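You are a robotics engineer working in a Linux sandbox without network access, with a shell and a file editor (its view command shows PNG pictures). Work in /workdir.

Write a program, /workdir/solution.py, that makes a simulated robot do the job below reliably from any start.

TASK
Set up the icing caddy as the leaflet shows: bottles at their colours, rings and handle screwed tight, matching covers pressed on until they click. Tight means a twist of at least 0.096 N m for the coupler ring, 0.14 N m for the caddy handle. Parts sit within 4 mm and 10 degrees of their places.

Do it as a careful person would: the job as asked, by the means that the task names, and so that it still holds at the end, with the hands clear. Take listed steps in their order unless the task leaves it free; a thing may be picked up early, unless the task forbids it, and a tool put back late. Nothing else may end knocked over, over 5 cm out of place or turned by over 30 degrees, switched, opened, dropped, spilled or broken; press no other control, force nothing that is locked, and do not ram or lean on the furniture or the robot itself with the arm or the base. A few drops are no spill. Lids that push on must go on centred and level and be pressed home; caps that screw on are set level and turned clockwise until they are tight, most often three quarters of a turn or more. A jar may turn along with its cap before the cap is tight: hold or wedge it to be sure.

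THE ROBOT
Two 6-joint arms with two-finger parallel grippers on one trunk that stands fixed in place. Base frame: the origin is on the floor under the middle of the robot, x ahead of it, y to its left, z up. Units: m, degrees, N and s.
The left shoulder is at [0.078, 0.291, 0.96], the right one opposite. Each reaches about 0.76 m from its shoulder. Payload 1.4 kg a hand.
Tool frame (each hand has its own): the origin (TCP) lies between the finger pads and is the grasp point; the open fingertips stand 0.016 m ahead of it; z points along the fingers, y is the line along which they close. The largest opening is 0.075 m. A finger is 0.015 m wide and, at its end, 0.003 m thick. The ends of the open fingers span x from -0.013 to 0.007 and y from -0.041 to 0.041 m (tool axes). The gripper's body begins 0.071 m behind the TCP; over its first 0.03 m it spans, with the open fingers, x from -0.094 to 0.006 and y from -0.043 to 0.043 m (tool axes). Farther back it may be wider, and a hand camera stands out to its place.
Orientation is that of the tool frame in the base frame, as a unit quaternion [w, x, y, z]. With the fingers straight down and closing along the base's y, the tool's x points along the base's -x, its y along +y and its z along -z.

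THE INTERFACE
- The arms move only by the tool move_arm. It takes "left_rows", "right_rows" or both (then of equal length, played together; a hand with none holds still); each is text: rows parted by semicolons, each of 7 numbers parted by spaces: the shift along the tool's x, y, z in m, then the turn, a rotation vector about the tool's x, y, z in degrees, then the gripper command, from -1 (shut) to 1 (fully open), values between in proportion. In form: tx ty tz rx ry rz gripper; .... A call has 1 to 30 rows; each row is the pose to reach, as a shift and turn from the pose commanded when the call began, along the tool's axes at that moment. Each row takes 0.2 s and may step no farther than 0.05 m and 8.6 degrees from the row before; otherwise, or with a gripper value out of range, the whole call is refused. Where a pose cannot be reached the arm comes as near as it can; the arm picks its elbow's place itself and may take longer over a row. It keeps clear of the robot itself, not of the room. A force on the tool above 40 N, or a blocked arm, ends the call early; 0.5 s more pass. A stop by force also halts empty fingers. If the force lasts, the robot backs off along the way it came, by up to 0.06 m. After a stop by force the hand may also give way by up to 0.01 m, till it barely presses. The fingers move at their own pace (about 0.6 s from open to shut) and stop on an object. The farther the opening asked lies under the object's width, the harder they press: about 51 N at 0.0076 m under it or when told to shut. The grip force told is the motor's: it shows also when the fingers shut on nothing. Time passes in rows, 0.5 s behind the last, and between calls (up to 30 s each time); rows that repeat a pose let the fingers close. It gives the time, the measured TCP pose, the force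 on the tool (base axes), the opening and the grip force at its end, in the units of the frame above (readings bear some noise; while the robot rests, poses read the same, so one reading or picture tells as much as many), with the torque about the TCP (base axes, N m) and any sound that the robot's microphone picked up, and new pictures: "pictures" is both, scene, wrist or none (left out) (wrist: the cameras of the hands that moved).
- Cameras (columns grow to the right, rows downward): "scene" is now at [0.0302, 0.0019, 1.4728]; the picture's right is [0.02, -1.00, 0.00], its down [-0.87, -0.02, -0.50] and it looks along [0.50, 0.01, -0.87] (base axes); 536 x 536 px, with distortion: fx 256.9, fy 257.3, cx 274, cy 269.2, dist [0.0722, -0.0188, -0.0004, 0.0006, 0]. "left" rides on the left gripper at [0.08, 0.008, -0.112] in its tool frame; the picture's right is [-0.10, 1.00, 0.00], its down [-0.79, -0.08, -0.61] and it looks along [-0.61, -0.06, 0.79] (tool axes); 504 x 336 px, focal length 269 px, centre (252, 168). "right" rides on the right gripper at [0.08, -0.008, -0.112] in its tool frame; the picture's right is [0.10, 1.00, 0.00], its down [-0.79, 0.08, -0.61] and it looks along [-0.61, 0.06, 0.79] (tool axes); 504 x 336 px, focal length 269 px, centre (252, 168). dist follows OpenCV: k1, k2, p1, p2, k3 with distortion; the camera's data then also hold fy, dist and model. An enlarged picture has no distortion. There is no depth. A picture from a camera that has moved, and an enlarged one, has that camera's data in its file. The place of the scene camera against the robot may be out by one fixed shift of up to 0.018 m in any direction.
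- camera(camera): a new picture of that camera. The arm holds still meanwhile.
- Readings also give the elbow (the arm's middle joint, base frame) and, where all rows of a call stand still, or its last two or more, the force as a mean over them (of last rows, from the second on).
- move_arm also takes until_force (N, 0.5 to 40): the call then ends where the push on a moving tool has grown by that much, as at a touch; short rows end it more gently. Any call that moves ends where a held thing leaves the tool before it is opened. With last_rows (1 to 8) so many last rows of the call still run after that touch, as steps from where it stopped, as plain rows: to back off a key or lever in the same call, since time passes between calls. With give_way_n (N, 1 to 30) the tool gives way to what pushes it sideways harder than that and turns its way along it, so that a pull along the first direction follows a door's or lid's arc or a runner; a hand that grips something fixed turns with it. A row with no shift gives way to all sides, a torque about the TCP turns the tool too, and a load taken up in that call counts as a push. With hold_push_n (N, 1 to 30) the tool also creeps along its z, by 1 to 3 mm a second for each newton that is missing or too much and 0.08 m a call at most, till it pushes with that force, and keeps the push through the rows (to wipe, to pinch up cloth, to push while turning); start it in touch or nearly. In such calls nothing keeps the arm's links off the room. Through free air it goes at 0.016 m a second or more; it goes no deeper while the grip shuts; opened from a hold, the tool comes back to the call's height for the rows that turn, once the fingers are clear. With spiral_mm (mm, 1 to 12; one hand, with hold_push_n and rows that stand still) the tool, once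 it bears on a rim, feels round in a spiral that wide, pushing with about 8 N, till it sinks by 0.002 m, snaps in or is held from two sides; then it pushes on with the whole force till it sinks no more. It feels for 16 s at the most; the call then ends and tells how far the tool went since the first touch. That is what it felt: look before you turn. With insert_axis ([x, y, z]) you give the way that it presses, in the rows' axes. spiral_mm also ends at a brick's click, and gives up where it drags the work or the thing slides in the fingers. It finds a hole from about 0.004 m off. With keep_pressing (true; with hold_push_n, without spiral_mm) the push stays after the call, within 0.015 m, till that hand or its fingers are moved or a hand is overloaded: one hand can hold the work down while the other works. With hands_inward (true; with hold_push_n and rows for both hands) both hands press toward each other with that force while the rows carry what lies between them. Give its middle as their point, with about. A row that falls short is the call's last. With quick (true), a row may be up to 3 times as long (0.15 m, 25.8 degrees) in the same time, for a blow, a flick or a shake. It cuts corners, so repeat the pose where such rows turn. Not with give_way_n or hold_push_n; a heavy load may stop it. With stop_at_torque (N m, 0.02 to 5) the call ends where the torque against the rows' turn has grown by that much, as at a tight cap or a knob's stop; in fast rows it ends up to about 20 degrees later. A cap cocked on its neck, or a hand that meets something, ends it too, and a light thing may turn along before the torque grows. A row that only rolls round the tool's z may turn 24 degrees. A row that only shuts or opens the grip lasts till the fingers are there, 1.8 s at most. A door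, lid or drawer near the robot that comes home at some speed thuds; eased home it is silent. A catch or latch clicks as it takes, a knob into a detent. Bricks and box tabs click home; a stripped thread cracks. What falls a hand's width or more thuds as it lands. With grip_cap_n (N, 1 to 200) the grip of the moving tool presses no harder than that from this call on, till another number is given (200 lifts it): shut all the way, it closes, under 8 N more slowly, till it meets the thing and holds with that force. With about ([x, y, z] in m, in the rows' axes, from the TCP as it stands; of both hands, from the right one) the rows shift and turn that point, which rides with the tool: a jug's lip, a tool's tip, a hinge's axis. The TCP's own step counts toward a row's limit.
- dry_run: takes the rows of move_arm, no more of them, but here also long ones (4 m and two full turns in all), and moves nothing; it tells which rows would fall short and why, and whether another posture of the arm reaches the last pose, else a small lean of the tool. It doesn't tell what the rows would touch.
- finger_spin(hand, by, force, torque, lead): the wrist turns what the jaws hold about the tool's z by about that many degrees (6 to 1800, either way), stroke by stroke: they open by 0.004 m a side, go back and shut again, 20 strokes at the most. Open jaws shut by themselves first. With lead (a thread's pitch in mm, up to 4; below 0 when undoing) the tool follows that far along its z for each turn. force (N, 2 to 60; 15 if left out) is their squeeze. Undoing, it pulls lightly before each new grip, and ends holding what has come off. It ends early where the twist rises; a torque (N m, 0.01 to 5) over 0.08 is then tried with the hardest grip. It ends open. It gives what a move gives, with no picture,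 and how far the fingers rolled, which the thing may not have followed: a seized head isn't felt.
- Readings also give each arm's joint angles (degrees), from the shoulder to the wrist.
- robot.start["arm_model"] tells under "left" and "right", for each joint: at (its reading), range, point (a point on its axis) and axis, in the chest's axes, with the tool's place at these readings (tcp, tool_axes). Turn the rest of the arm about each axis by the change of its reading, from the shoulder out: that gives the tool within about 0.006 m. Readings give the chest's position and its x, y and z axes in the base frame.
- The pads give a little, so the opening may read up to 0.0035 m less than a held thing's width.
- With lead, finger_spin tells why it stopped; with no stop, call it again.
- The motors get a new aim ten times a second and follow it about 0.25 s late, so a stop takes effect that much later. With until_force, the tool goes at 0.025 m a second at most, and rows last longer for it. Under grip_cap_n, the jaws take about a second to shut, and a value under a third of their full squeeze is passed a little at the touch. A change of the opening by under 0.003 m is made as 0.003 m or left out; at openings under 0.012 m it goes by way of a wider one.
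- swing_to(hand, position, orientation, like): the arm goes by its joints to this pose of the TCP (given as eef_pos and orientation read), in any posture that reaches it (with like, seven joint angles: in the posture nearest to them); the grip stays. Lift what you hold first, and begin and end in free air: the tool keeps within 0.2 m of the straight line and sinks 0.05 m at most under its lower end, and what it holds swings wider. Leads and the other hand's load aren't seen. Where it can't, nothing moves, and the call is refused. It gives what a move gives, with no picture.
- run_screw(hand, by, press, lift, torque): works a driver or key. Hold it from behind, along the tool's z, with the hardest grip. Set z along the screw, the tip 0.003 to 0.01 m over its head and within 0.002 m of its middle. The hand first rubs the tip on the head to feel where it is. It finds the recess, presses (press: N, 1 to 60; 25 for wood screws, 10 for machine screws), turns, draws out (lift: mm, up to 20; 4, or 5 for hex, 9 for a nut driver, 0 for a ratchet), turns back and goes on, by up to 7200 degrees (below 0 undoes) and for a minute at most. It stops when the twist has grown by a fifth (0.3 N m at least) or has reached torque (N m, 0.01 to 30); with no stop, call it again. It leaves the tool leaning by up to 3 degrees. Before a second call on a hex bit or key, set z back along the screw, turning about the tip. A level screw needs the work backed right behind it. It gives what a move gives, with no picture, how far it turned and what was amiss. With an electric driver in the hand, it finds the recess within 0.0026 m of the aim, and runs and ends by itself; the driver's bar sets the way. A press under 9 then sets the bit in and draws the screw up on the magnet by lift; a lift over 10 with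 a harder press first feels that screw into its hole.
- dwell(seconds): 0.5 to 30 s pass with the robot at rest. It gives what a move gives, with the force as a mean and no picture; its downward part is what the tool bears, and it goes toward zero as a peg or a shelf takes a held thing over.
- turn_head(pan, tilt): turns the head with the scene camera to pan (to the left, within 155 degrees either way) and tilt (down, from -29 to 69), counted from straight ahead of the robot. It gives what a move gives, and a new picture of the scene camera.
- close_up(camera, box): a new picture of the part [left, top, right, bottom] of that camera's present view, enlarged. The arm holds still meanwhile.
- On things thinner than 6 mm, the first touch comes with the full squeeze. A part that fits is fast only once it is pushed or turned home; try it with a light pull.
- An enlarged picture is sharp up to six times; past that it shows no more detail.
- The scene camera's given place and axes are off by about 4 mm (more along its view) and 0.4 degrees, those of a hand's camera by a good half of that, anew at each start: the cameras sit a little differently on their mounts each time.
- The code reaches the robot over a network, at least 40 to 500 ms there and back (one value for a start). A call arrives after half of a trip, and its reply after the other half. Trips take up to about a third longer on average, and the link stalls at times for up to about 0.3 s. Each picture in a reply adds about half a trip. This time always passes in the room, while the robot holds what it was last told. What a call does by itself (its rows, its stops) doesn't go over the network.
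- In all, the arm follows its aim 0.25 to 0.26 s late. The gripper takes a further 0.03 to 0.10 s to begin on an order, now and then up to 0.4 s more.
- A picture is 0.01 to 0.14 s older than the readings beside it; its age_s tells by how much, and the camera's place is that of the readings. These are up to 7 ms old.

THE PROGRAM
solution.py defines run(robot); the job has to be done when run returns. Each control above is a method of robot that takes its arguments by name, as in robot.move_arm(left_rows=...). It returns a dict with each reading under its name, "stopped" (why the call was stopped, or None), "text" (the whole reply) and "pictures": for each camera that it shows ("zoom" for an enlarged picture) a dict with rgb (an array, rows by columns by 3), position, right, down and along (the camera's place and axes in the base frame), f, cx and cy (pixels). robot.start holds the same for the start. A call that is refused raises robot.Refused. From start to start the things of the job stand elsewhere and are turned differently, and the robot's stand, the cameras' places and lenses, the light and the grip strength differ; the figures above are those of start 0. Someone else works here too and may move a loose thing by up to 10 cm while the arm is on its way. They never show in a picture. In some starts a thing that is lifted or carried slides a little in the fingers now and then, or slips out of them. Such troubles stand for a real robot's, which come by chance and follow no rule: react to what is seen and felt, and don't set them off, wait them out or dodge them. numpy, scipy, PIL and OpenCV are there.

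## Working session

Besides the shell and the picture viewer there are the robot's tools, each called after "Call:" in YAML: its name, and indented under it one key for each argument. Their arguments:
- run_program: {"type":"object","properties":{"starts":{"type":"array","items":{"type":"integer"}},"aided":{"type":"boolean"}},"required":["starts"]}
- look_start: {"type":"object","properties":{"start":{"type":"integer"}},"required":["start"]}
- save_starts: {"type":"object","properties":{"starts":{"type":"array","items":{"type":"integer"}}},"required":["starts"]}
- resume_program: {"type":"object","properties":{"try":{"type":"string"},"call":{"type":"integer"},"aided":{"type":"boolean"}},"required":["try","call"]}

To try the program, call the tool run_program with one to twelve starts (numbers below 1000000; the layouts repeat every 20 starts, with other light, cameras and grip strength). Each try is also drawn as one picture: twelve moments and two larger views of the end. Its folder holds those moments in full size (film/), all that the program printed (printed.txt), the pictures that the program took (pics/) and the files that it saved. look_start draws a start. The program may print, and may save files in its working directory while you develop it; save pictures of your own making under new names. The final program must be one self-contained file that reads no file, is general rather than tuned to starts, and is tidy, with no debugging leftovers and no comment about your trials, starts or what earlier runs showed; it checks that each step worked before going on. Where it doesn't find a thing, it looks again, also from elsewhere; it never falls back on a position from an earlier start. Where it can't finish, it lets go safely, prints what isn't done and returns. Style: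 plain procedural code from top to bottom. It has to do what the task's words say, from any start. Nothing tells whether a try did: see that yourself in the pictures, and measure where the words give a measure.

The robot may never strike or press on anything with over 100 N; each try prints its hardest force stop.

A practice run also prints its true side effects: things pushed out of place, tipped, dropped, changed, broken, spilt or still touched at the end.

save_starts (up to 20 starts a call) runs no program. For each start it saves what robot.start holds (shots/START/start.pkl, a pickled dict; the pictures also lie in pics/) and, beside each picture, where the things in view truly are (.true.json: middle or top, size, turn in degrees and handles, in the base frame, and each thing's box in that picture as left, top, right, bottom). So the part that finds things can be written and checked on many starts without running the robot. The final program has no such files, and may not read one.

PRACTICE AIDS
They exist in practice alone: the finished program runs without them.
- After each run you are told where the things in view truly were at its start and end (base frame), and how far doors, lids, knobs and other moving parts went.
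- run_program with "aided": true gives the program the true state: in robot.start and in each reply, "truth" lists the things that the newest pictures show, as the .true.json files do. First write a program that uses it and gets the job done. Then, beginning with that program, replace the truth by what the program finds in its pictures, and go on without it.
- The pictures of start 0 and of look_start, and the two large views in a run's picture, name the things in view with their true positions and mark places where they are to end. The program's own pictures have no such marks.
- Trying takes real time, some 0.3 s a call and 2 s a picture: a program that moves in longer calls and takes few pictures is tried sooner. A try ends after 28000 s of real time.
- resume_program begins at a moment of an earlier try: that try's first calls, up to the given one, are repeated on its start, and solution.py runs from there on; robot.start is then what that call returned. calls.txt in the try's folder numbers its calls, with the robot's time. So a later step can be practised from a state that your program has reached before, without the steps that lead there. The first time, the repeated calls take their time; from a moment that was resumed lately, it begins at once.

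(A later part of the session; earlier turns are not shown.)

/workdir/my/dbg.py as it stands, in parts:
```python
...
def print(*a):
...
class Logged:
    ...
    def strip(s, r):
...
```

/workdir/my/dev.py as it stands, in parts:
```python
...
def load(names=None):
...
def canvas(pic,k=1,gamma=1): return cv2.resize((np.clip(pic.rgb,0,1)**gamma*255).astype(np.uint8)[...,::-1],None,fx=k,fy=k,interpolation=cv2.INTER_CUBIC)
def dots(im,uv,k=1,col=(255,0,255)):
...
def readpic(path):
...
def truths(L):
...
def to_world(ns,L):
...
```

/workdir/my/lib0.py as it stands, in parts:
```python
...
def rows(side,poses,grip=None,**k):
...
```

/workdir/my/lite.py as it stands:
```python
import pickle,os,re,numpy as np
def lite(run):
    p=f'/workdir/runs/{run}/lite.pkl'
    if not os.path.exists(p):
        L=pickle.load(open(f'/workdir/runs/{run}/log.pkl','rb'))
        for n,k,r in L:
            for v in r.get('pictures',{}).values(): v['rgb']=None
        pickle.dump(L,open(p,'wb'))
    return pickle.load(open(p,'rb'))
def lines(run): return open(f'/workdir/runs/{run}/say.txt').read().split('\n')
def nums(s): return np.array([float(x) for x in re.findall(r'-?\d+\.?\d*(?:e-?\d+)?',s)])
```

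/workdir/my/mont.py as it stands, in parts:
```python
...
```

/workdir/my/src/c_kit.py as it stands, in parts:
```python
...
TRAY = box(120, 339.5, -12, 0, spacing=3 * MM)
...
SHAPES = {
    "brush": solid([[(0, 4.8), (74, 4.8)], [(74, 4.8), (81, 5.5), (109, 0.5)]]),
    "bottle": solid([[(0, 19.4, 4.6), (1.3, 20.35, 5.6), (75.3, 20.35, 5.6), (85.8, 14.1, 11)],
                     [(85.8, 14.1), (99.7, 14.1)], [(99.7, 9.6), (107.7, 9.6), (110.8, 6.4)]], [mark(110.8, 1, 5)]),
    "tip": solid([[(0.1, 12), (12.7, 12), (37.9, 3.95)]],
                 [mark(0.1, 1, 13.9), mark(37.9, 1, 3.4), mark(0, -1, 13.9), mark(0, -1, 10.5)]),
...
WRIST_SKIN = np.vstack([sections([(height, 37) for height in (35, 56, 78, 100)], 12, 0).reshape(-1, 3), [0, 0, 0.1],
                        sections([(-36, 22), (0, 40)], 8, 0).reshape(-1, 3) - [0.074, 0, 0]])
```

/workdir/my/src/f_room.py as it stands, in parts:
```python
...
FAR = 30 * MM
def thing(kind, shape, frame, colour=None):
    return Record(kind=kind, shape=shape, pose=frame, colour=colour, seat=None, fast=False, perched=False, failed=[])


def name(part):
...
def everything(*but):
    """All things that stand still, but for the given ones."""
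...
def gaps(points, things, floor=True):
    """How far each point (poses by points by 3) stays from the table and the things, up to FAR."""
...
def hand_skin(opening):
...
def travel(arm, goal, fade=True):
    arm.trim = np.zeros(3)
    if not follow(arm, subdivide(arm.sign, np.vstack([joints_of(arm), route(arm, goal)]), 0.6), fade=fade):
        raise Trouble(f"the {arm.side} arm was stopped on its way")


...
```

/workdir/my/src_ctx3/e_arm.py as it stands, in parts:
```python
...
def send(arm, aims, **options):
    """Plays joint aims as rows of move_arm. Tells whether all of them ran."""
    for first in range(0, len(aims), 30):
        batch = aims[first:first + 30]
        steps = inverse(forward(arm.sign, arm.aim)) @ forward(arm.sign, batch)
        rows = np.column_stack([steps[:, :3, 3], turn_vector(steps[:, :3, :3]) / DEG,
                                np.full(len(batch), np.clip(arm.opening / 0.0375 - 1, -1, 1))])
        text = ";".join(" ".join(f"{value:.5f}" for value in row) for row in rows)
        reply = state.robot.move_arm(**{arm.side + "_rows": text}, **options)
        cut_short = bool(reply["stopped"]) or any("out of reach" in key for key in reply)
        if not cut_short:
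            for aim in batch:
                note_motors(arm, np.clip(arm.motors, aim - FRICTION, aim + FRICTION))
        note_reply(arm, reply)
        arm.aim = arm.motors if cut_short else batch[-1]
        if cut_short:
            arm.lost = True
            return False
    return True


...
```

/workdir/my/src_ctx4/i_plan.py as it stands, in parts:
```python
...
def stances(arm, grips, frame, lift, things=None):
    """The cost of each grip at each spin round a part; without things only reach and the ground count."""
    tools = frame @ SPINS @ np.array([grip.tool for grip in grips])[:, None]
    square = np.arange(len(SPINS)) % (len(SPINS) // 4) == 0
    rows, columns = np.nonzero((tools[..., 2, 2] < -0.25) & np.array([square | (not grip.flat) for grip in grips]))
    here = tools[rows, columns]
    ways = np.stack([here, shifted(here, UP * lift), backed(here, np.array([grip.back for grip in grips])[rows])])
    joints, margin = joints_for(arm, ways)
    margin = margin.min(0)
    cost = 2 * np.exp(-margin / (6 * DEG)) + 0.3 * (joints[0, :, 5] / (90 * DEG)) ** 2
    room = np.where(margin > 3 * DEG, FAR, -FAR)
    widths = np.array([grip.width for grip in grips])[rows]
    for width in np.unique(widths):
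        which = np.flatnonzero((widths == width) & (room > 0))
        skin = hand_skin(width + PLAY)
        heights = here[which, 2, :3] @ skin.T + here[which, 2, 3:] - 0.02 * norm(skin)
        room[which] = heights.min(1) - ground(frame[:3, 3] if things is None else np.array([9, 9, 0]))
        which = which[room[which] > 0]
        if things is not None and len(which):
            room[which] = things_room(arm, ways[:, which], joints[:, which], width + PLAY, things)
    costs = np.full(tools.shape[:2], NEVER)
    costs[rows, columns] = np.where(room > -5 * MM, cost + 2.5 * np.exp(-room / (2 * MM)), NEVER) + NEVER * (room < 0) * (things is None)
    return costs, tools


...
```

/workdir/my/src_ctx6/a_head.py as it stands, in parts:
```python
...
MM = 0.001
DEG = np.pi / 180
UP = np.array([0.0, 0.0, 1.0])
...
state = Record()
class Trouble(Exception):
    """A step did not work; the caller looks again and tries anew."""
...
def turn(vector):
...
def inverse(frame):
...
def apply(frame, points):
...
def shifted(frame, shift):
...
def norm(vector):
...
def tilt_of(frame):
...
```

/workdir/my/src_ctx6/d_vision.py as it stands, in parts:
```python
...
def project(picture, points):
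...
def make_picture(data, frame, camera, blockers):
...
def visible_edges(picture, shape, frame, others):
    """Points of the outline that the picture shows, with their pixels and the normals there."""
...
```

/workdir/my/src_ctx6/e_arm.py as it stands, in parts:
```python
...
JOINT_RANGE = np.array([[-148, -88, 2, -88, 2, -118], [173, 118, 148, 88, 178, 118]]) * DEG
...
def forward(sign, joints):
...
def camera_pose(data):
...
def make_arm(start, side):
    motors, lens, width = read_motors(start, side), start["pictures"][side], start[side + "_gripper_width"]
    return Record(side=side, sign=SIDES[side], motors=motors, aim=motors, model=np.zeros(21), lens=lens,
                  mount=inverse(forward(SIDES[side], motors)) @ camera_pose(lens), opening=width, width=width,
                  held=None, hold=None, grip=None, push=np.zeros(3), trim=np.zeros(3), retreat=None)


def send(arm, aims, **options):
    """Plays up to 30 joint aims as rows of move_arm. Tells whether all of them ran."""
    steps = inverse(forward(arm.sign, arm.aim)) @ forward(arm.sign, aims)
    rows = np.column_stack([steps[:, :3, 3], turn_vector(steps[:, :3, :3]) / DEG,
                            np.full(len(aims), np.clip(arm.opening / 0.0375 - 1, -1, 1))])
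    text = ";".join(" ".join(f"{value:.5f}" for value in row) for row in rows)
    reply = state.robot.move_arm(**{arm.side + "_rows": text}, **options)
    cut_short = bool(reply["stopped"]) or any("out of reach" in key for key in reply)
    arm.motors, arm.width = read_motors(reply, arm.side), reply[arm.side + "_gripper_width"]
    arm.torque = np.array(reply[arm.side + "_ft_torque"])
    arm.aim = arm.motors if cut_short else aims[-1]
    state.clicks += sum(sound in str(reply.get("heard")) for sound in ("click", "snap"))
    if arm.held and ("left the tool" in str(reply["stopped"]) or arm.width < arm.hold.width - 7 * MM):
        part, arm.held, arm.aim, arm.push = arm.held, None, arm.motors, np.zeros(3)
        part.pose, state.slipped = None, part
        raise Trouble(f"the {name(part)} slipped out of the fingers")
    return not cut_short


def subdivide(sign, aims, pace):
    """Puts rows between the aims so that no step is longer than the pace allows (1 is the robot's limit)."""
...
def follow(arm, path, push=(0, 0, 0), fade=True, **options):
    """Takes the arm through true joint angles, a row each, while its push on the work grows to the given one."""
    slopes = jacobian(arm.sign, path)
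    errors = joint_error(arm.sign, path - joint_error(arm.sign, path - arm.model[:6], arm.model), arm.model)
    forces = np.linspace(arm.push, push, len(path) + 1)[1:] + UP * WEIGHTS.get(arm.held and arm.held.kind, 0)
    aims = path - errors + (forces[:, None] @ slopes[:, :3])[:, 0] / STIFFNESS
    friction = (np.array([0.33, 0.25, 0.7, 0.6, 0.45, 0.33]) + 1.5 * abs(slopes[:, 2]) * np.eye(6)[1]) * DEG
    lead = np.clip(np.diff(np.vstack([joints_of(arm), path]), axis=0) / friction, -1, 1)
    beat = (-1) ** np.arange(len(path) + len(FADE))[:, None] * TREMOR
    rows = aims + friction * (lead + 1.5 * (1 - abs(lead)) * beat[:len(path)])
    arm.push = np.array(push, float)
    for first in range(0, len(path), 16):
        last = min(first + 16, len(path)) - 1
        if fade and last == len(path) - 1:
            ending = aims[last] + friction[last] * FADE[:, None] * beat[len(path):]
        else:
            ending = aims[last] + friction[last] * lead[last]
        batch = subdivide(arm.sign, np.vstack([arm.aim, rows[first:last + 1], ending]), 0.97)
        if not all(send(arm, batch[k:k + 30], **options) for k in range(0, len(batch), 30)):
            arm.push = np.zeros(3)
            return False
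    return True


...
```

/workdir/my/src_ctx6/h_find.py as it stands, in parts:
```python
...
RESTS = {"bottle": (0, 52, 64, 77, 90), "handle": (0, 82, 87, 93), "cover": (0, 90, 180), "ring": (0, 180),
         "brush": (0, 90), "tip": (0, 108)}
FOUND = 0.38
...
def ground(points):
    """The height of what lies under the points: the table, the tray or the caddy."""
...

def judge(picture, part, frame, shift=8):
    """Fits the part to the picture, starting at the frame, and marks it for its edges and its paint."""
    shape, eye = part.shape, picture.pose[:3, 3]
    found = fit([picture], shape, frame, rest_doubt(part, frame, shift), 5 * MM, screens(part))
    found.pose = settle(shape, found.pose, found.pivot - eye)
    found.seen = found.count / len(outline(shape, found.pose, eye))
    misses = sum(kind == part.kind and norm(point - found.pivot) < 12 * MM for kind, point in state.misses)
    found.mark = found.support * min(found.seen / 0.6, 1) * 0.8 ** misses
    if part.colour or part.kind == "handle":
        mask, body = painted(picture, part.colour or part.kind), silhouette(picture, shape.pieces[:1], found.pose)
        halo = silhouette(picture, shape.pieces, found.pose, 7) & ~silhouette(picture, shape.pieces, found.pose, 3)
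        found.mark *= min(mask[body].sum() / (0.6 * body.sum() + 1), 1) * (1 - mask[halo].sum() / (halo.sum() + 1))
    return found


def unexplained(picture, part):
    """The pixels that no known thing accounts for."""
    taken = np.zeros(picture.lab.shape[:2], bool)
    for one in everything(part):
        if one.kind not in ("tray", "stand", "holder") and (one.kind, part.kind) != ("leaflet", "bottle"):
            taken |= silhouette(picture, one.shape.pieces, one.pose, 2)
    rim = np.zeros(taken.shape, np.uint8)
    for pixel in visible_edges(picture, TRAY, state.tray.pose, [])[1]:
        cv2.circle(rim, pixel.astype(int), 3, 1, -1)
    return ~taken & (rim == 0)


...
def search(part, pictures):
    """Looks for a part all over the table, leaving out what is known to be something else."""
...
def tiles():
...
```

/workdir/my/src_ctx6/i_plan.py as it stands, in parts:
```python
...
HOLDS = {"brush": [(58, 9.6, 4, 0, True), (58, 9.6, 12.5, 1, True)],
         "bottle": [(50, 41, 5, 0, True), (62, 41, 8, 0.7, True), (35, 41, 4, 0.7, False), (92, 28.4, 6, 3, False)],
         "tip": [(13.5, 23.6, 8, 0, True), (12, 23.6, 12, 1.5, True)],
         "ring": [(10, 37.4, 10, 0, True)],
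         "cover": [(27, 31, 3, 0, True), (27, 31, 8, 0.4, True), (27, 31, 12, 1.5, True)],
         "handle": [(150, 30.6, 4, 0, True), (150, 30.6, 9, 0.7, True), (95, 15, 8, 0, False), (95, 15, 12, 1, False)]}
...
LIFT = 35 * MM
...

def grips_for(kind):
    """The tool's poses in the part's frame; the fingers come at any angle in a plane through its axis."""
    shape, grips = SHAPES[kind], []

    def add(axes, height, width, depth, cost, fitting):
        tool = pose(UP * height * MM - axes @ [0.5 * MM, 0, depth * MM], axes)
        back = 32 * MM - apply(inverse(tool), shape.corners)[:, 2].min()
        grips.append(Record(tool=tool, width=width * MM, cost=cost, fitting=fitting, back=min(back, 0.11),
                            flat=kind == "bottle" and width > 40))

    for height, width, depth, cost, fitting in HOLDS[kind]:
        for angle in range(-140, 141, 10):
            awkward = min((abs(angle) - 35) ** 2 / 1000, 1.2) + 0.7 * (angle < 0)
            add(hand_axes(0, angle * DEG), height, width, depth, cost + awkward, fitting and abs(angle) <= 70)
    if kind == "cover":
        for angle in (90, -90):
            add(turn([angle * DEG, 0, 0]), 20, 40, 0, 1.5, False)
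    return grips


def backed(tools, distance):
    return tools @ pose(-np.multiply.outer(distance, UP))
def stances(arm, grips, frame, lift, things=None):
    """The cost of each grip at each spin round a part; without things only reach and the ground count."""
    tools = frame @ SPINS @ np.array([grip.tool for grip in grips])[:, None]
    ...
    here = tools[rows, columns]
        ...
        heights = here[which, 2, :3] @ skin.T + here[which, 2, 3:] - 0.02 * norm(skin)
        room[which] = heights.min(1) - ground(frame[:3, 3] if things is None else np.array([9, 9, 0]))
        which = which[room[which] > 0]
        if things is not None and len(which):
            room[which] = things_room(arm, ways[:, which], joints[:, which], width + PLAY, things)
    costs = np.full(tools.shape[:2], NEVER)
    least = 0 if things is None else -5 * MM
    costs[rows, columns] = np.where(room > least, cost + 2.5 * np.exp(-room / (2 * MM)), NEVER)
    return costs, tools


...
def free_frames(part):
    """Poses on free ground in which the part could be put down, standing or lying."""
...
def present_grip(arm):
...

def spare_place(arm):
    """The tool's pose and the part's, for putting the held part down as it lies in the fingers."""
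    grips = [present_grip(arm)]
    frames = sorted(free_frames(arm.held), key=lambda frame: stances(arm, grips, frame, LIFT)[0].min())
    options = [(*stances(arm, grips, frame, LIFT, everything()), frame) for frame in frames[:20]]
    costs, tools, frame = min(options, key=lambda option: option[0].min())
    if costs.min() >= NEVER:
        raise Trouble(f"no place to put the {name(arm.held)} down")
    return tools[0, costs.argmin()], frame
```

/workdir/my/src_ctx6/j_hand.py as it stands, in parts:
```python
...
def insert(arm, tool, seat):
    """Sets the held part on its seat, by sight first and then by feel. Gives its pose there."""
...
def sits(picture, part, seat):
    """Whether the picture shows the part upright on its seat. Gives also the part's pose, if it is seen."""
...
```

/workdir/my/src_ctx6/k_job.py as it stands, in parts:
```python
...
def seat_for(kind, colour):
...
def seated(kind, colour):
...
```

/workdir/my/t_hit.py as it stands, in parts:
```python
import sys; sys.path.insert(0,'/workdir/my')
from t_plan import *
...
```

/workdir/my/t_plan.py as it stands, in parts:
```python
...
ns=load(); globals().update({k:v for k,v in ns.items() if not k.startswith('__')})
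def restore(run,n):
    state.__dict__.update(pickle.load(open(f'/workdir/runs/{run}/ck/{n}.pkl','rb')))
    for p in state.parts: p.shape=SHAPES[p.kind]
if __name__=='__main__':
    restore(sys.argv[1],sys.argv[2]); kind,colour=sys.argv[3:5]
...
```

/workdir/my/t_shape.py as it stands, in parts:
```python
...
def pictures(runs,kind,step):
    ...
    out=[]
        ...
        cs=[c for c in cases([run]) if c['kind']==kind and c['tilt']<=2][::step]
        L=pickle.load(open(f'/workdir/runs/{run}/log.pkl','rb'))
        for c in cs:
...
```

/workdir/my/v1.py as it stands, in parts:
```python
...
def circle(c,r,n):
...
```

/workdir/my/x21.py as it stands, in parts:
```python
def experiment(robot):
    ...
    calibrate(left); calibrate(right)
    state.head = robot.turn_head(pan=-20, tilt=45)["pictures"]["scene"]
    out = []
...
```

```bash
cd /workdir && sed -n '150,163p;205,216p;246,257p;323,381p;420,428p' runs/027_start9/say.txt | cut -c1-170 | grep -v around
```

```text
[277]   held 0.7 63 1 [ 0.48  0.02 -0.36] [-0.06 -0.38  0.  ]
[277]   seat 0.65 128 [ 0.02 -2.38  0.21]
[278]   reach 0 [-0.25  0.14 -0.1 ] 0.44
[279]   lower 4.4 0 [ 4.18 -1.55 10.24]
[280]   lower 15.4 0 [-0.15  0.31 13.91]
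Setback: the tip does not go on its seat.
=== CHECKPOINT 280 tip red t 749
[283]   held 0.67 61 1 [-0.75 -0.09  0.65] [-0.16  0.96  0.11]
[284]   reach 0 [-0.23  0.45 -1.31] 0.19
[285]   put [-0.06 -1.26  2.67]
[290]   caddy 0.79 313 [-0.01  0.01 -0.  ] 0.01
[295] check tip 0.29 0.49
[301] search tip 0.45 (array([ 0.38, -0.25,  0.78]), np.float64(116.0))
[301] PLAN tip left 30 4.1 1 [52. 52. 75. 21. 86. -7.] [30. 42. 67. 39. 90.  0.]
[348]   lower 4.4 0 [ 5.2  -2.63 11.67]
[349]   lower 15.4 0 [ 1.07  0.23 15.27]
Setback: the tip does not go on its seat.
=== CHECKPOINT 349 tip red t 937
[352]   held 0.72 74 1 [-0.38 -0.1   0.27] [ 0.05  0.72 -0.04]
[353]   reach 0 [-0.13 -0.7  -0.35] 0.04
[354]   put [ 0.25 -1.5   1.72]
[359]   caddy 0.79 313 [ 0.   -0.01 -0.  ] -0.0
[364] check tip 0.25 0.51
[370] search tip 0.45 (array([ 0.38, -0.25,  0.78]), np.float64(116.0))
[370] PLAN tip right 40 4.2 1 [ 14.  51.  83.   7.  80. -13.] [35. 41. 75. 23. 93.  3.]
[374]   part tip 0.72 92 [-2.93 -3.54 -2.85] [ 0.09  0.06 -0.  ]
=== CHECKPOINT 408 tip yellow t 1093
[411]   caddy 0.79 313 [ 0.    0.01 -0.  ] -0.02
[416] check tip 0.25 0.51
[422] search tip 0.47 (array([ 0.38, -0.25,  0.78]), np.float64(116.0))
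[422] PLAN tip right -110 13.1 2 [  8.  28. 117.  27.  90.   8.] [  0.  23. 131.  25.  91. -90.]
[425]   part tip 0.39 68 [-9.57 -4.83 -3.58] [ 0.18 -1.62 -0.39]
Setback: the tip is not where it was.
=== CHECKPOINT 425 tip yellow t 1119
[428]   caddy 0.79 313 [-0. -0. -0.] 0.0
[439] search tip 0.35 False
[439] PLAN tip right 30 5.2 1 [  15.   17.  139.   31.   61. -107.] [26. 39. 73. 36. 88. -4.]
[443]   part tip 0.71 99 [-3.72 -0.53  2.22] [0.08 0.02 0.  ]
=== CHECKPOINT 521 tip blue t 1343
[524]   caddy 0.79 313 [-0.03  0.   -0.  ] 0.0
[535] search tip 0.4 (array([ 0.38, -0.12,  0.78]), np.float64(113.0))
[535] PLAN tip left -60 10.4 1 [ 65.  48.  92.   8. 137.  52.] [  62.   46.   88.   24.  147. -114.]
[539]   part tip 0.33 104 [ 1.03 -0.54 -0.48] [ 0.38 -2.59 -0.85]
Setback: the tip is not where it was.
=== CHECKPOINT 539 tip blue t 1371
[543]   caddy 0.78 313 [ 0.01  0.05 -0.  ] -0.04
[554] search tip 0.36 False
[595] PLAN tip left 110 12.9 2 [  62.   52.   76.   51.   92. -103.] [ 36.  28. 120.  31.  88. -84.]
[601]   part tip 0.16 135 [-1.38  6.14  0.05] [-0.6  -0.1   1.48]
Setback: the tip is not where it was.
=== CHECKPOINT 601 tip blue t 1564
[605]   caddy 0.78 313 [ 0.05 -0.01 -0.  ] 0.0
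[616] search tip 0.36 False
[657] PLAN tip left -110 13.1 2 [ 29.  35. 107.  35.  89.  16.] [ 21.  28. 119.  31.  88.  81.]
[661]   part tip 0.28 70 [ 9.59 -3.87  4.17] [ 0.64  0.94 -1.04]
Setback: the tip is not where it was.
=== CHECKPOINT 661 tip blue t 1753
[665]   caddy 0.78 313 [-0.08  0.   -0.  ] -0.0
[676] search tip 0.36 False
[717] PLAN tip right 20 4.4 1 [  9.  19. 135.   5.  93.   8.] [31. 31. 83. 44. 90.  1.]
[722]   part tip 0.7 103 [-1.06 -1.2   1.67] [-0.08 -0.    0.  ]
[765]   seat 0.66 135 [1.02 0.07 0.23]
[766]   reach 0 [ 0.21 -1.12  0.16] 0.37
[767]   lower 4.4 0 [ 1.12  0.58 10.26]
[768]   lower 15.4 0 [-0.21  0.48 15.02]
Setback: the tip does not go on its seat.
=== CHECKPOINT 768 tip blue t 2070
Setback: no place to put the tip down.
=== CHECKPOINT 770 tip blue t 2075
Setback: no place to put the tip down.
```

View /workdir/runs/027_start9/film.png

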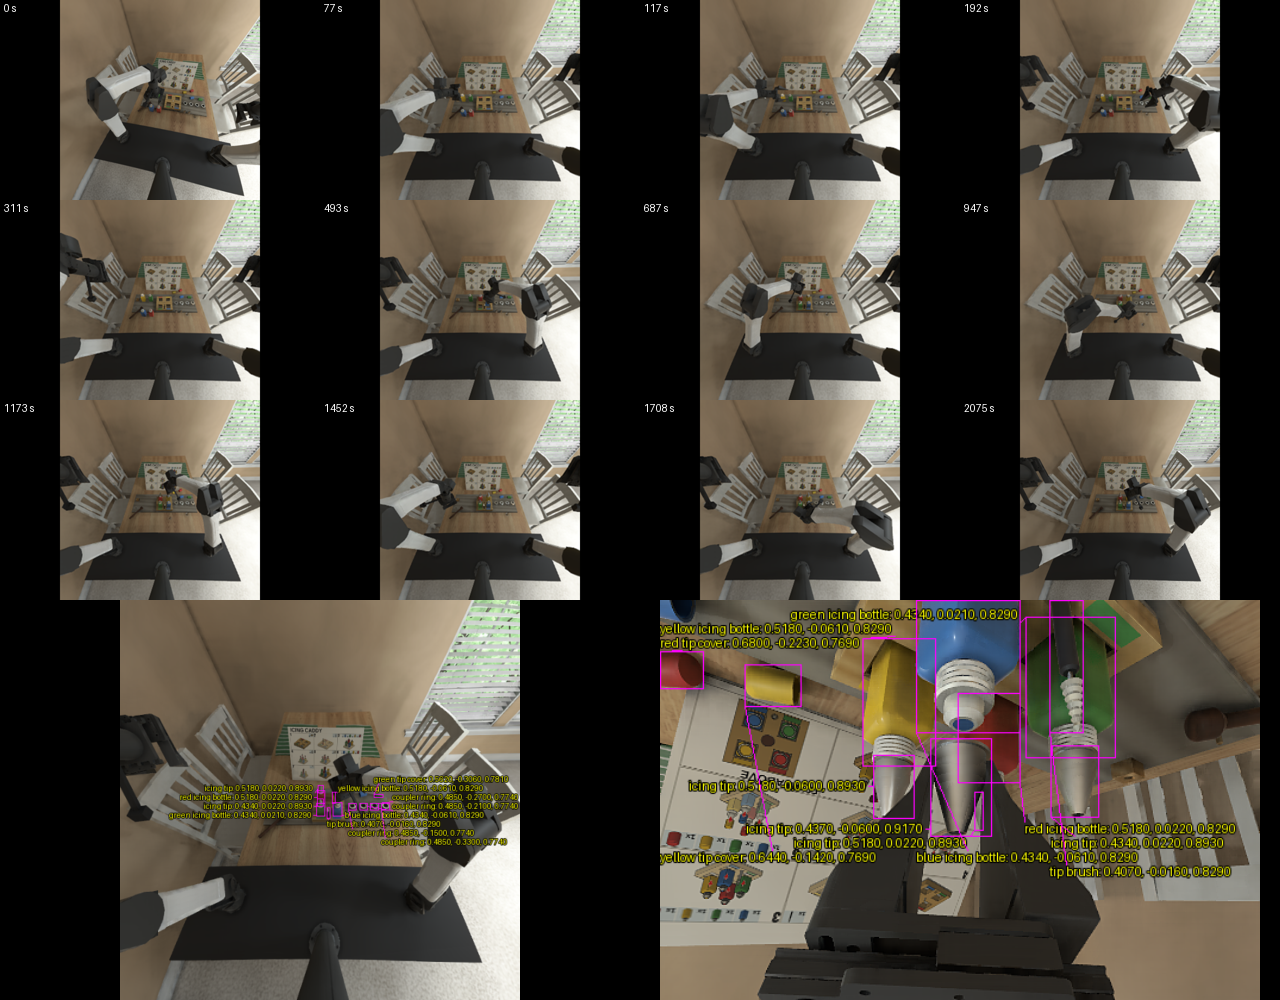

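```bash
cd /workdir && python3 - <<'E'
import sys; sys.path.insert(0,'my')
from lite import *
for run in ('027_start0','027_start7','027_start14','027_start18'):
    out=[]; cur=None
    for l in lines(run):
        if 'SCREW' in l: cur=[l[:40]]; out.append(cur)
        elif cur is not None and 'twist' in l:
            n=nums(l); cur.append(f'{n[2]*100:.0f}'+(f'({np.hypot(n[3],n[4]):.0f})' if np.hypot(n[3],n[4])>2.5 else ''))
        elif cur is not None and 'height' in l: cur.append(f'h{nums(l)[-1]}|')
        elif cur is not None and 'STOP' in l: cur.append('STOP')
        elif 'CHECKPOINT' in l: cur=None
    print(run)
    for c in out[:(9 if '7' == run[-1] else 6)]: print('  ',c[0],' '.join(c[1:][-30:]))
E
```

```text
027_start0
   [589] SCREW ring left 30 120 1(3) 3(4) 8(4) h4.7| 3 6 9(3) 6(4) h4.4| 6 6(3) 5(3) 8(4) h3.4| 7 7 11(4) 5(4) h2.7| 2 4(3) 6(3) 5(4) h1.6| 4 20(3) h0.5| 13(5) 20(9) h1.1|
   [721] SCREW ring right 40 135 6(3) 6(4) 6(5) h5.8| 5 9(3) 5(4) 0(4) h4.6| 5 4(3) 6(3) 3(4) h2.2| 5 4(3) 5(3) 6(3) h1.5| 7 7(4) 7(4) 3(5) h1.0| 4(3) 16(3) 21(3) h0.5| 14(7) STOP
   [808] SCREW ring right 30 135 14(8) STOP
   [816] SCREW ring right 30 135 18(4) 16(11) h1.4| 33 h0.3| 15(8) STOP
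   [840] SCREW ring right 30 135 16 13 h1.4| 34 h1.0| 21 h0.5|
   [894] SCREW ring left 20 195 1 h8.7| 7(3) 2(3) 4 6 -1 h6.9| 7(3) 3(3) 4 3 7 h5.1| 7(3) 5(4) 6(3) 3(3) 4 h3.5| 2 9 7 3 16 h1.8| 23(5) h1.6| 20(3) h1.6|
027_start7
   [726] SCREW ring left 30 150 7(3) 9 6(3) 4 h6.9| 2(3) 5(3) 3(3) 3(3) h5.4| 5(3) 7(3) 5(3) 5(3) h4.2| 6(3) 6 4(3) 2(3) h3.0| 3(3) 7(3) 5(4) 6(3) h1.9| 1(3) 7(3) 35(3) h1.1| STOP
   [805] SCREW ring left 30 150 30(3) h1.3| 26(3) h1.2|
   [853] SCREW ring left 50 135 h2.0| 7 9 10 4 h2.0| 4 5 6 5 h-0.2| 6 1 4 -2(3) h-1.6| 2 13 7(3) 17(8) h-2.5| 20 h-1.8| 12 11(4) h-2.5| 29 h-0.8| 19(5) STOP
   [963] SCREW ring right 40 135 28(4) h0.2| 30(4) h0.5|
   [1014] SCREW ring left 30 195 6 h7.7| 6 5 3(3) 7(5) 4(3) h6.3| 1 6 6(4) 3(5) 3(3) h4.5| 0 3 9(4) 6(4) 6 h3.0| 4 4 6(3) 6(4) 5(3) h1.0| 27(5) h1.1| 13(7) STOP
   [1091] SCREW ring left 30 195 10(7) STOP
   [1100] SCREW ring left 30 195 10(7) STOP
   [1110] SCREW ring left 30 195 13(7) STOP
   [1119] SCREW ring left 30 195 19(3) 19(8) STOP
027_start14
   [715] SCREW ring right 50 150 3(4) 4(3) h5.9| 5(3) 7(3) 8(3) 4 h4.9| 5 6 5(4) 5 h3.8| 8 2(4) 11(6) 3(5) h2.6| 8 2(5) 7(7) 2(6) h1.2| 0 2 18(3) 20(5) h-0.1| 34(4) h-0.1|
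   [835] SCREW ring right 10 195 1 h7.7| 6 4 8 4 6 h6.2| 6 6 7 4 4 h4.8| 4 5 5 3 3 h2.5| 2 6 5 2 11 h1.5| 33(3) h0.6| 38 h0.8|
   [949] SCREW ring right 30 195 3 h7.1| 1 5 3 7(3) 1 h5.9| 2 5 8(3) 5(3) 1 h4.2| 5 2 2(3) 4(3) 3 h2.4| 7 3 7(3) 7(3) 12 h1.5| 36(4) h1.5| 16(7) STOP
   [1022] SCREW ring right 30 195 15(7) -4(9) STOP
   [1032] SCREW ring right 30 195 28 h1.5| 15(7) STOP
   [1049] SCREW ring right 30 195 14(8) 3(9) STOP
027_start18
   [662] SCREW ring right 20 165 2 4 5 11(3) 6 h4.9| 8 5 7 9(3) 5(3) h4.0| 6 3 8(4) 7 5(3) h2.3| 9 3 10(3) 2 6(3) h0.4| 17 16(4) 26 h1.1| 32(6) h0.7|
   [783] SCREW ring right 20 195 2(3) h8.0| 6 5 1 7(3) 6(3) h5.0| 5 4 6(3) 7(3) 2(3) h5.0| 3 5 5 5(3) 4(3) h3.2| 2 1 3(3) 5(4) 14(3) h1.4| 22(3) h1.1| 26(4) h1.0|
   [894] SCREW ring right 30 195 3 h7.6| 6 4 6(3) 4(4) 3 h6.1| 3 5 4 8(3) 1 h4.3| 2 8 5 3(3) 4 h2.8| 4 4(3) 4(3) 4(4) 10 h2.7| 23(5) h1.0| 22(9) h1.3|
   [1006] SCREW ring right 30 195 0 h7.9| 6 3 4(3) 0(5) 3(3) h6.0| 4 7 6(3) 5(5) 4(3) h4.2| 5 4 8(3) 6(4) 1 h2.6| 4 4 6(4) 6(5) 5(3) h1.3| 34(3) h1.1| 21(8) h1.1|
   [1423] SCREW handle right 30 165 h4.6| 6(3) 8 2(3) 3(3) 4(3) h3.7| 8 1 4 7(3) 5(4) h3.6| -3 8 8 7(4) 7(3) h3.0| 4 7 6 11(3) 7(4) h2.5| 16(3) 56(3) h2.2| 74(5) h2.3|
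```

```bash
cd /workdir
cat > my/t_find.py <<'E'
import sys; sys.path.insert(0,'/workdir/my')
from t_plan import *
import os
def first_survey(run):
    p=f'/workdir/tmp/survey_{run}.pkl'
    if not os.path.exists(p):
        L=pickle.load(open(f'/workdir/runs/{run}/log.pkl','rb'))
        i=[n for n,k,r in L].index('turn_head'); j=next(j for j in range(i,len(L)) if L[j][0]=='move_arm')
        pickle.dump([L[0]]+L[i:j],open(p,'wb'))
    L=pickle.load(open(p,'rb'))
    for n,k,r in L:
        for v in r.get('pictures',{}).values(): v['rgb']=cv2.imdecode(v['rgb'],1)
    return L
def ready(run):
    L=first_survey(run); n=min(int(f[:-4]) for f in os.listdir(f'/workdir/runs/{run}/ck')); restore(run,n)
    pics=[make_picture(r['pictures']['zoom'],state.head_error@camera_pose(r['pictures']['zoom']),'scene',[]) for n,k,r in L[-6:]]
    return L,pics
if __name__=='__main__':
  for run in sys.argv[2:]:
    L,pics=ready(run); T=truths(L); W=to_world(ns,L); kinds=sys.argv[1].split(',')
    for p in state.parts:
        if p.kind in kinds: p.pose=None
    out=[]
    for p in state.parts:
        if p.kind not in kinds: continue
        f=search(p,pics)
        if f.mark==0: out.append('none'); continue
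        mid=apply(inverse(W),apply(f.pose,p.shape.middle)); t=min((t for t in T if t['name'].endswith(p.kind)),key=lambda t:norm(mid-t['centre']))
        d=norm(mid-t['centre'])*1e3; bad=d>12 or abs(t['tilt']-np.degrees(tilt_of(f.pose)))>25
        out.append(f"{f.mark:.2f}/{np.degrees(tilt_of(f.pose)):.0f}"+(f" BAD({d:.0f}mm,{t['tilt']}, at {mid[:2]*1e3})" if bad else ''))
        if f.mark>FOUND: p.pose=f.pose
    print(run,*out,flush=True)
E
(python3 my/t_find.py tip 027_start{0,2,3,6,7,8} > tmp/f1.txt 2>&1 & python3 my/t_find.py tip 027_start{9,10,12,14,15,18} > tmp/f2.txt 2>&1; wait); cat tmp/f1.txt tmp/f2.txt
```

```text
027_start0 0.59/0 0.50/0 0.50/0 0.42/0
027_start2 0.58/0 0.56/0 0.55/106 0.50/0
027_start3 0.54/0 0.54/0 0.50/0 0.47/0
027_start6 0.61/0 0.57/0 0.56/0 0.42/108
027_start7 0.57/0 0.52/0 0.48/109 0.46/116 BAD(45mm,0, at [ 356.1 -231.4])
027_start8 0.61/0 0.58/0 0.54/0 0.50/0
027_start9 0.57/0 0.50/0 0.50/0 0.49/0
027_start10 0.61/0 0.60/0 0.59/0 0.54/0
027_start12 0.57/0 0.55/0 0.53/0 0.45/0
027_start14 0.67/0 0.66/0 0.64/0 0.63/0
Traceback (most recent call last):
  File "/workdir/my/t_find.py", line 20, in <module>
    L,pics=ready(run); T=truths(L); W=to_world(ns,L); kinds=sys.argv[1].split(',')
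           ~~~~~^^^^^
  File "/workdir/my/t_find.py", line 15, in ready
    L=first_survey(run); n=min(int(f[:-4]) for f in os.listdir(f'/workdir/runs/{run}/ck')); restore(run,n)
                                                    ~~~~~~~~~~^^^^^^^^^^^^^^^^^^^^^^^^^^^
FileNotFoundError: [Errno 2] No such file or directory: '/workdir/runs/027_start15/ck'
```

```bash
cd /workdir && cat > tmp/t2.py <<'E'
import sys; sys.path.insert(0,'/workdir/my')
from t_find import *
ims=[]
for run in ['027_start7','027_start0','027_start6','027_start12']:
    L,pics=ready(run); T=truths(L); W=to_world(ns,L)
    tips=[p for p in state.parts if p.kind=='tip']
    for p in tips: p.pose=None
    for p in tips:
        f=search(p,pics); p.pose=f.pose
    for t in T:
        if not t['name'].endswith('tip'): continue
        c=apply(W,t['centre']); pic=pics[norm(tiles()-c).argmin()]; im=canvas(pic,3)
        for p in tips: dots(im,visible_edges(pic,p.shape,p.pose,[])[1][::2],3)
        u,v=(project(pic,c)*3).astype(int); im=cv2.copyMakeBorder(im,150,150,150,150,0); ims.append(im[v:v+300,u:u+300])
while len(ims)%4: ims.append(ims[0]*0)
cv2.imwrite('tmp/m.png',np.vstack([np.hstack(ims[i:i+4]) for i in range(0,len(ims),4)]))
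E
python3 tmp/t2.py
```

```text
(no output)
```

View /workdir/tmp/m.png

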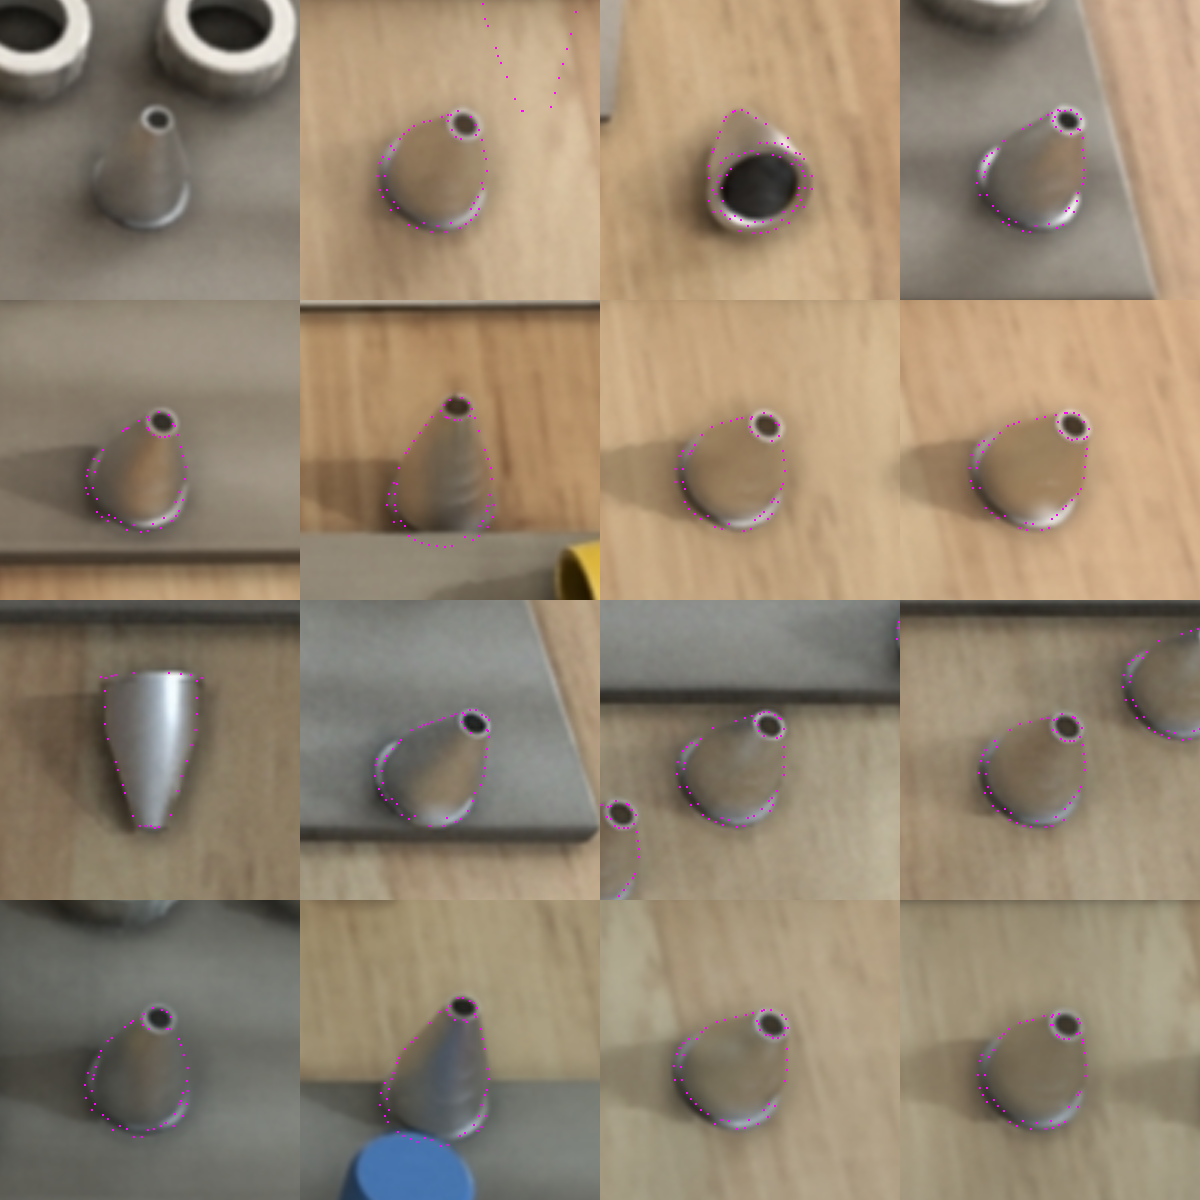

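```bash
cd /workdir && cat > my/ed.py <<'E'
def sub(f,old,new,count=1):
    p='/workdir/my/src/'+f; s=open(p).read(); assert s.count(old)>=1,(f,old[:60]); assert count!=1 or s.count(old)==1,('many',f,old[:60])
    open(p,'w').write(s.replace(old,new))
def func(f,name,new):
    "replaces a top-level def"
    import re
    p='/workdir/my/src/'+f; s=open(p).read(); m=re.search(rf'^def {name}\(.*?(?=\n\n\n|\n*\Z)',s,re.S|re.M); assert m,name
    open(p,'w').write(s[:m.start()]+new.strip('\n')+s[m.end():])
E
python3 - <<'E'
import sys; sys.path.insert(0,'my')
from ed import *
# --- planner
sub('i_plan.py','''        room[which] = heights.min(1) - ground(frame[:3, 3] if things is None else np.array([9, 9, 0]))
        which = which[room[which] > 0]
''','''        over_ground = heights.min(1) - (ground(frame[:3, 3]) if things is None else state.table)
        room[which] = np.where(over_ground > 0, over_ground, -FAR)
        which = which[over_ground > 0]
''')
sub('i_plan.py','''    least = 0 if things is None else -5 * MM
    costs[rows, columns] = np.where(room > least, cost''','''    costs[rows, columns] = np.where(room > -5 * MM, cost''')
sub('i_plan.py','''(35, 41, 4, 0.7, False), (92, 28.4, 6, 3, False)],''','''(35, 41, 4, 0.7, False),
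                    (18, 41, 9, 2.5, False), (92, 28.4, 6, 3, False)],''')
sub('i_plan.py','''def grips_for(kind):''','''@functools.cache
def grips_for(kind):''')
sub('i_plan.py','''            add(turn([angle * DEG, 0, 0]), 20, 40, 0, 1.5, False)
    return grips
''','''            add(turn([angle * DEG, 0, 0]), 20, 40, 0, 1.5, False)
    itself = [thing(kind, shape, np.eye(4))]
    return [grip for grip in grips
            if gaps(apply(grip.tool[None], hand_skin(grip.width)), itself, floor=False).min() > -1.5 * MM]
''')
func('i_plan.py','spare_place','''
def spare_place(arm):
    """The tool's pose and the part's, for putting the held part down as it lies in the fingers."""
    grips, frames = [present_grip(arm)], free_frames(arm.held)
    for drop in np.array([0, 5, 10, 20]) * MM:
        raised = sorted((shifted(frame, UP * drop) for frame in frames),
                        key=lambda frame: stances(arm, grips, frame, LIFT)[0].min())
        for frame in raised[:20]:
            costs, tools = stances(arm, grips, frame, LIFT, everything())
            if costs.min() < 6:
                return tools[0, costs.argmin()], frame
    raise Trouble(f"there is no place to put the {name(arm.held)} down")
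''')
# --- arm
sub('e_arm.py','''def send(arm, aims, **options):''','''def resync(arm):
    """Rows count from the commanded pose, which is known only roughly at the start and after a stop."""
    tool = forward(arm.sign, arm.aim)
    try:
        state.robot.swing_to(hand=arm.side, position=tool[:3, 3].tolist(), like=np.insert(arm.aim / DEG, 2, 0).tolist(),
                             orientation=np.roll(Rotation.from_matrix(tool[:3, :3]).as_quat(), 1).tolist())
        arm.synced = True
    except state.robot.Refused:
        arm.synced = False


def send(arm, aims, **options):''')
sub('e_arm.py','''trim=np.zeros(3), retreat=None)''','''trim=np.zeros(3), retreat=None, synced=False)''')
sub('e_arm.py','''    if arm.held and ("left the tool"''','''    if cut_short:
        resync(arm)
    if arm.held and ("left the tool"''')
sub('e_arm.py','''part, arm.held, arm.aim, arm.push = arm.held, None, arm.motors, np.zeros(3)''','''part, arm.held, arm.push = arm.held, None, np.zeros(3)''')
sub('e_arm.py','''        batch = subdivide(arm.sign, np.vstack([arm.aim, rows[first:last + 1], ending]), 0.97)
''','''        batch = np.clip(np.vstack([rows[first:last + 1], ending]), JOINT_RANGE[0] + DEG, JOINT_RANGE[1] - DEG)
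        batch = subdivide(arm.sign, np.vstack([arm.aim, batch]), 0.97)
''')
sub('f_room.py','''    arm.trim = np.zeros(3)
''','''    arm.trim = np.zeros(3)
    if not arm.synced:
        resync(arm)
''')
sub('f_room.py','''fast=False, perched=False, failed=[])''','''fast=False, perched=False,
                  failed=[], rises=0)''')
# --- finder
sub('h_find.py','''    found.mark = found.support * min(found.seen / 0.6, 1) * 0.8 ** misses
''','''    column, row = visible_edges(picture, shape, found.pose, [])[1].astype(int).T
    own = 1 - tray_rim(picture)[row, column].sum() / (len(row) + 1)
    found.mark = found.support * own * min(found.seen / 0.6, 1) * 0.8 ** misses
''')
sub('h_find.py','''def judge(picture''','''def tray_rim(picture):
    """The pixels on the tray's edges."""
    rim = np.zeros(picture.lab.shape[:2], np.uint8)
    for pixel in visible_edges(picture, TRAY, state.tray.pose, [])[1]:
        cv2.circle(rim, pixel.astype(int), 3, 1, -1)
    return rim > 0


def judge(picture''')
sub('h_find.py','''    rim = np.zeros(taken.shape, np.uint8)
    for pixel in visible_edges(picture, TRAY, state.tray.pose, [])[1]:
        cv2.circle(rim, pixel.astype(int), 3, 1, -1)
    return ~taken & (rim == 0)
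''','''    return ~taken & ~tray_rim(picture)
''')
E
sed -i "s/    for p in state.parts: p.shape=SHAPES\[p.kind\]/    for p in state.parts: p.shape=SHAPES[p.kind]; p.rises=0/" my/t_plan.py
sed -i "s/    out=\[\]$/    out=[]; state.parts+=[thing('tip',SHAPES['tip'],None)]*('tip' in kinds)/" my/t_find.py
(python3 my/t_find.py tip 027_start{0,2,3,6,7,8} > tmp/f1.txt 2>&1 & python3 my/t_find.py tip 027_start{9,10,12,14,18} > tmp/f2.txt 2>&1; wait); cat tmp/f1.txt tmp/f2.txt
python3 - <<'E'
import sys; sys.path.insert(0,'/workdir/my')
from t_plan import *
for kind in SHAPES: print(kind,len(grips_for(kind)),len(HOLDS[kind])*29)
print([(round(inverse(g.tool)[2,3]*1e3),round(np.degrees(np.arctan2(g.tool[0,2],-g.tool[2,2])))) for g in grips_for('bottle') if g.width<.03])
E
python3 my/t_plan.py 027_start3 116 bottle yellow
```

```text
027_start0 0.59/0 0.50/0 0.50/0 0.39/113 BAD(31mm,0, at [ 665.7 -103.6]) 0.35/0
027_start2 0.56/0 0.55/106 0.44/0 0.50/0 0.35/115 BAD(68mm,108, at [350.  313.3])
027_start3 0.54/0 0.54/0 0.47/0 0.40/0 0.33/98 BAD(435mm,0, at [525.4 270.9])
027_start6 0.56/0 0.55/0 0.54/0 0.42/108 0.35/109 BAD(345mm,0, at [ 676.6 -163.5])
027_start7 0.57/0 0.52/0 0.48/109 0.45/0 0.40/116 BAD(45mm,0, at [ 356.1 -231.4])
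027_start8 0.61/0 0.58/0 0.54/0 0.49/0 0.32/116 BAD(213mm,0, at [354.2 131.3])
027_start9 0.45/0 0.45/0 0.37/0 0.37/0 0.37/0
027_start10 0.61/0 0.59/0 0.55/0 0.54/0 0.37/102 BAD(240mm,0, at [659.4 -53.3])
027_start12 0.57/0 0.53/0 0.51/0 0.45/0 0.35/99 BAD(436mm,0, at [525.4 271.3])
027_start14 0.67/0 0.64/0 0.63/0 0.59/0 0.39/114 BAD(448mm,0, at [350.8 218.3])
027_start18 0.50/0 0.49/107 0.48/0 0.47/0 0.31/115 BAD(79mm,0, at [ 350.3 -209.8])
brush 58 58
bottle 113 145
tip 58 58
ring 29 29
cover 89 87
handle 95 116
[(37, 70), (22, 80), (6, 90), (-10, 100), (-25, 110)]
[673.7 256.2 777.6] [1. 0. 0.] leaflet [690.7 -11.5 761.5] [-0.1 29.5  0.1]
left free [(46, 140, np.float64(0.6)), (32, 140, np.float64(0.3)), (13, 130, np.float64(0.8)), (11, 140, np.float64(0.1))]
left all [(13, 130, np.float64(1.0))]
left no leaflet [(13, 130, np.float64(1.0))]
right free []
right all []
right no leaflet []
```

```bash
cd /workdir && cp my/src_ctx6/h_find.py my/src/h_find.py && python3 - <<'E'
import sys; sys.path.insert(0,'my')
from ed import *
sub('h_find.py','''    if part.colour or part.kind == "handle":
        mask, body''','''    if part.kind == "tip":
        found.mark *= np.interp(abs(tilt_of(found.pose) / DEG - np.array(RESTS["tip"])).min(), [2, 6], [1, 0.8])
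    if part.colour or part.kind == "handle":
        mask, body''')
E
(python3 my/t_find.py tip 027_start{0,2,3,6,7,8} > tmp/f1.txt 2>&1 & python3 my/t_find.py tip 027_start{9,10,12,14,18} > tmp/f2.txt 2>&1; wait); cat tmp/f1.txt tmp/f2.txt
```

```text
027_start0 0.59/0 0.50/0 0.50/0 0.42/0 0.32/110 BAD(405mm,0, at [286. 211.])
027_start2 0.58/0 0.56/0 0.55/106 0.50/0 0.30/114 BAD(31mm,0, at [ 356.5 -129.9])
027_start3 0.54/0 0.54/0 0.50/0 0.47/0 0.33/109 BAD(436mm,0, at [526.6 271.8])
027_start6 0.61/0 0.57/0 0.56/0 0.42/108 0.35/109 BAD(345mm,0, at [ 676.6 -163.5])
027_start7 0.57/0 0.52/0 0.48/109 0.45/0 0.38/109 BAD(32mm,0, at [ 385.1 -282.4])
027_start8 0.61/0 0.58/0 0.54/0 0.50/0 0.30/116 BAD(213mm,0, at [354.2 131.3])
027_start9 0.57/0 0.50/0 0.50/0 0.49/0 0.32/115 BAD(51mm,0, at [ 356.5 -301.3])
027_start10 0.61/0 0.60/0 0.59/0 0.54/0 0.31/107 BAD(348mm,0, at [660.1  83.7])
027_start12 0.57/0 0.55/0 0.53/0 0.45/0 0.32/0
027_start14 0.67/0 0.66/0 0.64/0 0.63/0 0.32/114 BAD(448mm,0, at [350.8 218.3])
027_start18 0.59/0 0.50/0 0.49/107 0.48/0 0.30/109 BAD(82mm,108, at [ 672.6 -155. ])
```

```bash
cd /workdir && cat > tmp/t3.py <<'E'
import sys; sys.path.insert(0,'/workdir/my')
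from t_plan import *
from lite import *
from dev import readpic
res=[]
ns['say']=lambda *a: res.append(a); ns['note']=lambda *a:0
for run in sys.argv[1:]:
    ls=lines(run); seen=set(); out=[]
    for i,l in enumerate(ls):
        m=re.match(r'=== CHECKPOINT (\d+) (ring|tip) (\w+)',l)
        if m and 'caddy' in ls[i+1] and (m[2],m[3]) not in seen:
            seen.add((m[2],m[3])); restore(run,m[1]); n=int(nums(ls[i+1])[0])
            d=readpic(f'runs/{run}/pics/{n:03d}_zoom.png') if os.path.exists(f'runs/{run}/pics/{n:03d}_zoom.png') else None
            if d is None: out.append('nopic'); continue
            pic=make_picture(d,state.head_error@camera_pose(d),'scene',[])
            if m[2]=='ring': part=seated('tip',m[3]); seat=part.seat
            else: seat=seat_for('tip',m[3]); part=thing('tip',SHAPES['tip'],seat.pose)
            g=sits(pic,part,seat)[0]; a=res[-1]; out.append(f'{m[2][0]}:{int(g)} {a[2]} d{norm(a[4]):.1f} t{a[5]}|')
    print(run,*out)
E
python3 tmp/t3.py 027_start{0,2,7,8,10,12,14,18}
```

```text
027_start0 nopic nopic t:0 0.0 d0.0 t0.0| t:0 0.0 d0.0 t0.0| nopic nopic nopic nopic
027_start2 nopic nopic nopic nopic r:1 0.66 d0.4 t0.4| nopic nopic
027_start7 nopic nopic nopic nopic nopic nopic nopic
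027_start8 nopic nopic nopic t:0 0.0 d0.0 t0.0| nopic nopic nopic nopic
027_start10 t:1 0.5 d1.1 t0.4| nopic nopic nopic nopic nopic nopic nopic
027_start12 nopic nopic nopic nopic nopic nopic nopic nopic
027_start14 nopic t:0 0.3 d1.3 t3.0| nopic nopic nopic nopic nopic nopic
027_start18 nopic t:0 0.0 d0.0 t0.0| t:0 0.0 d0.0 t0.0| t:0 0.33 d1.4 t3.1| nopic nopic nopic nopic
```

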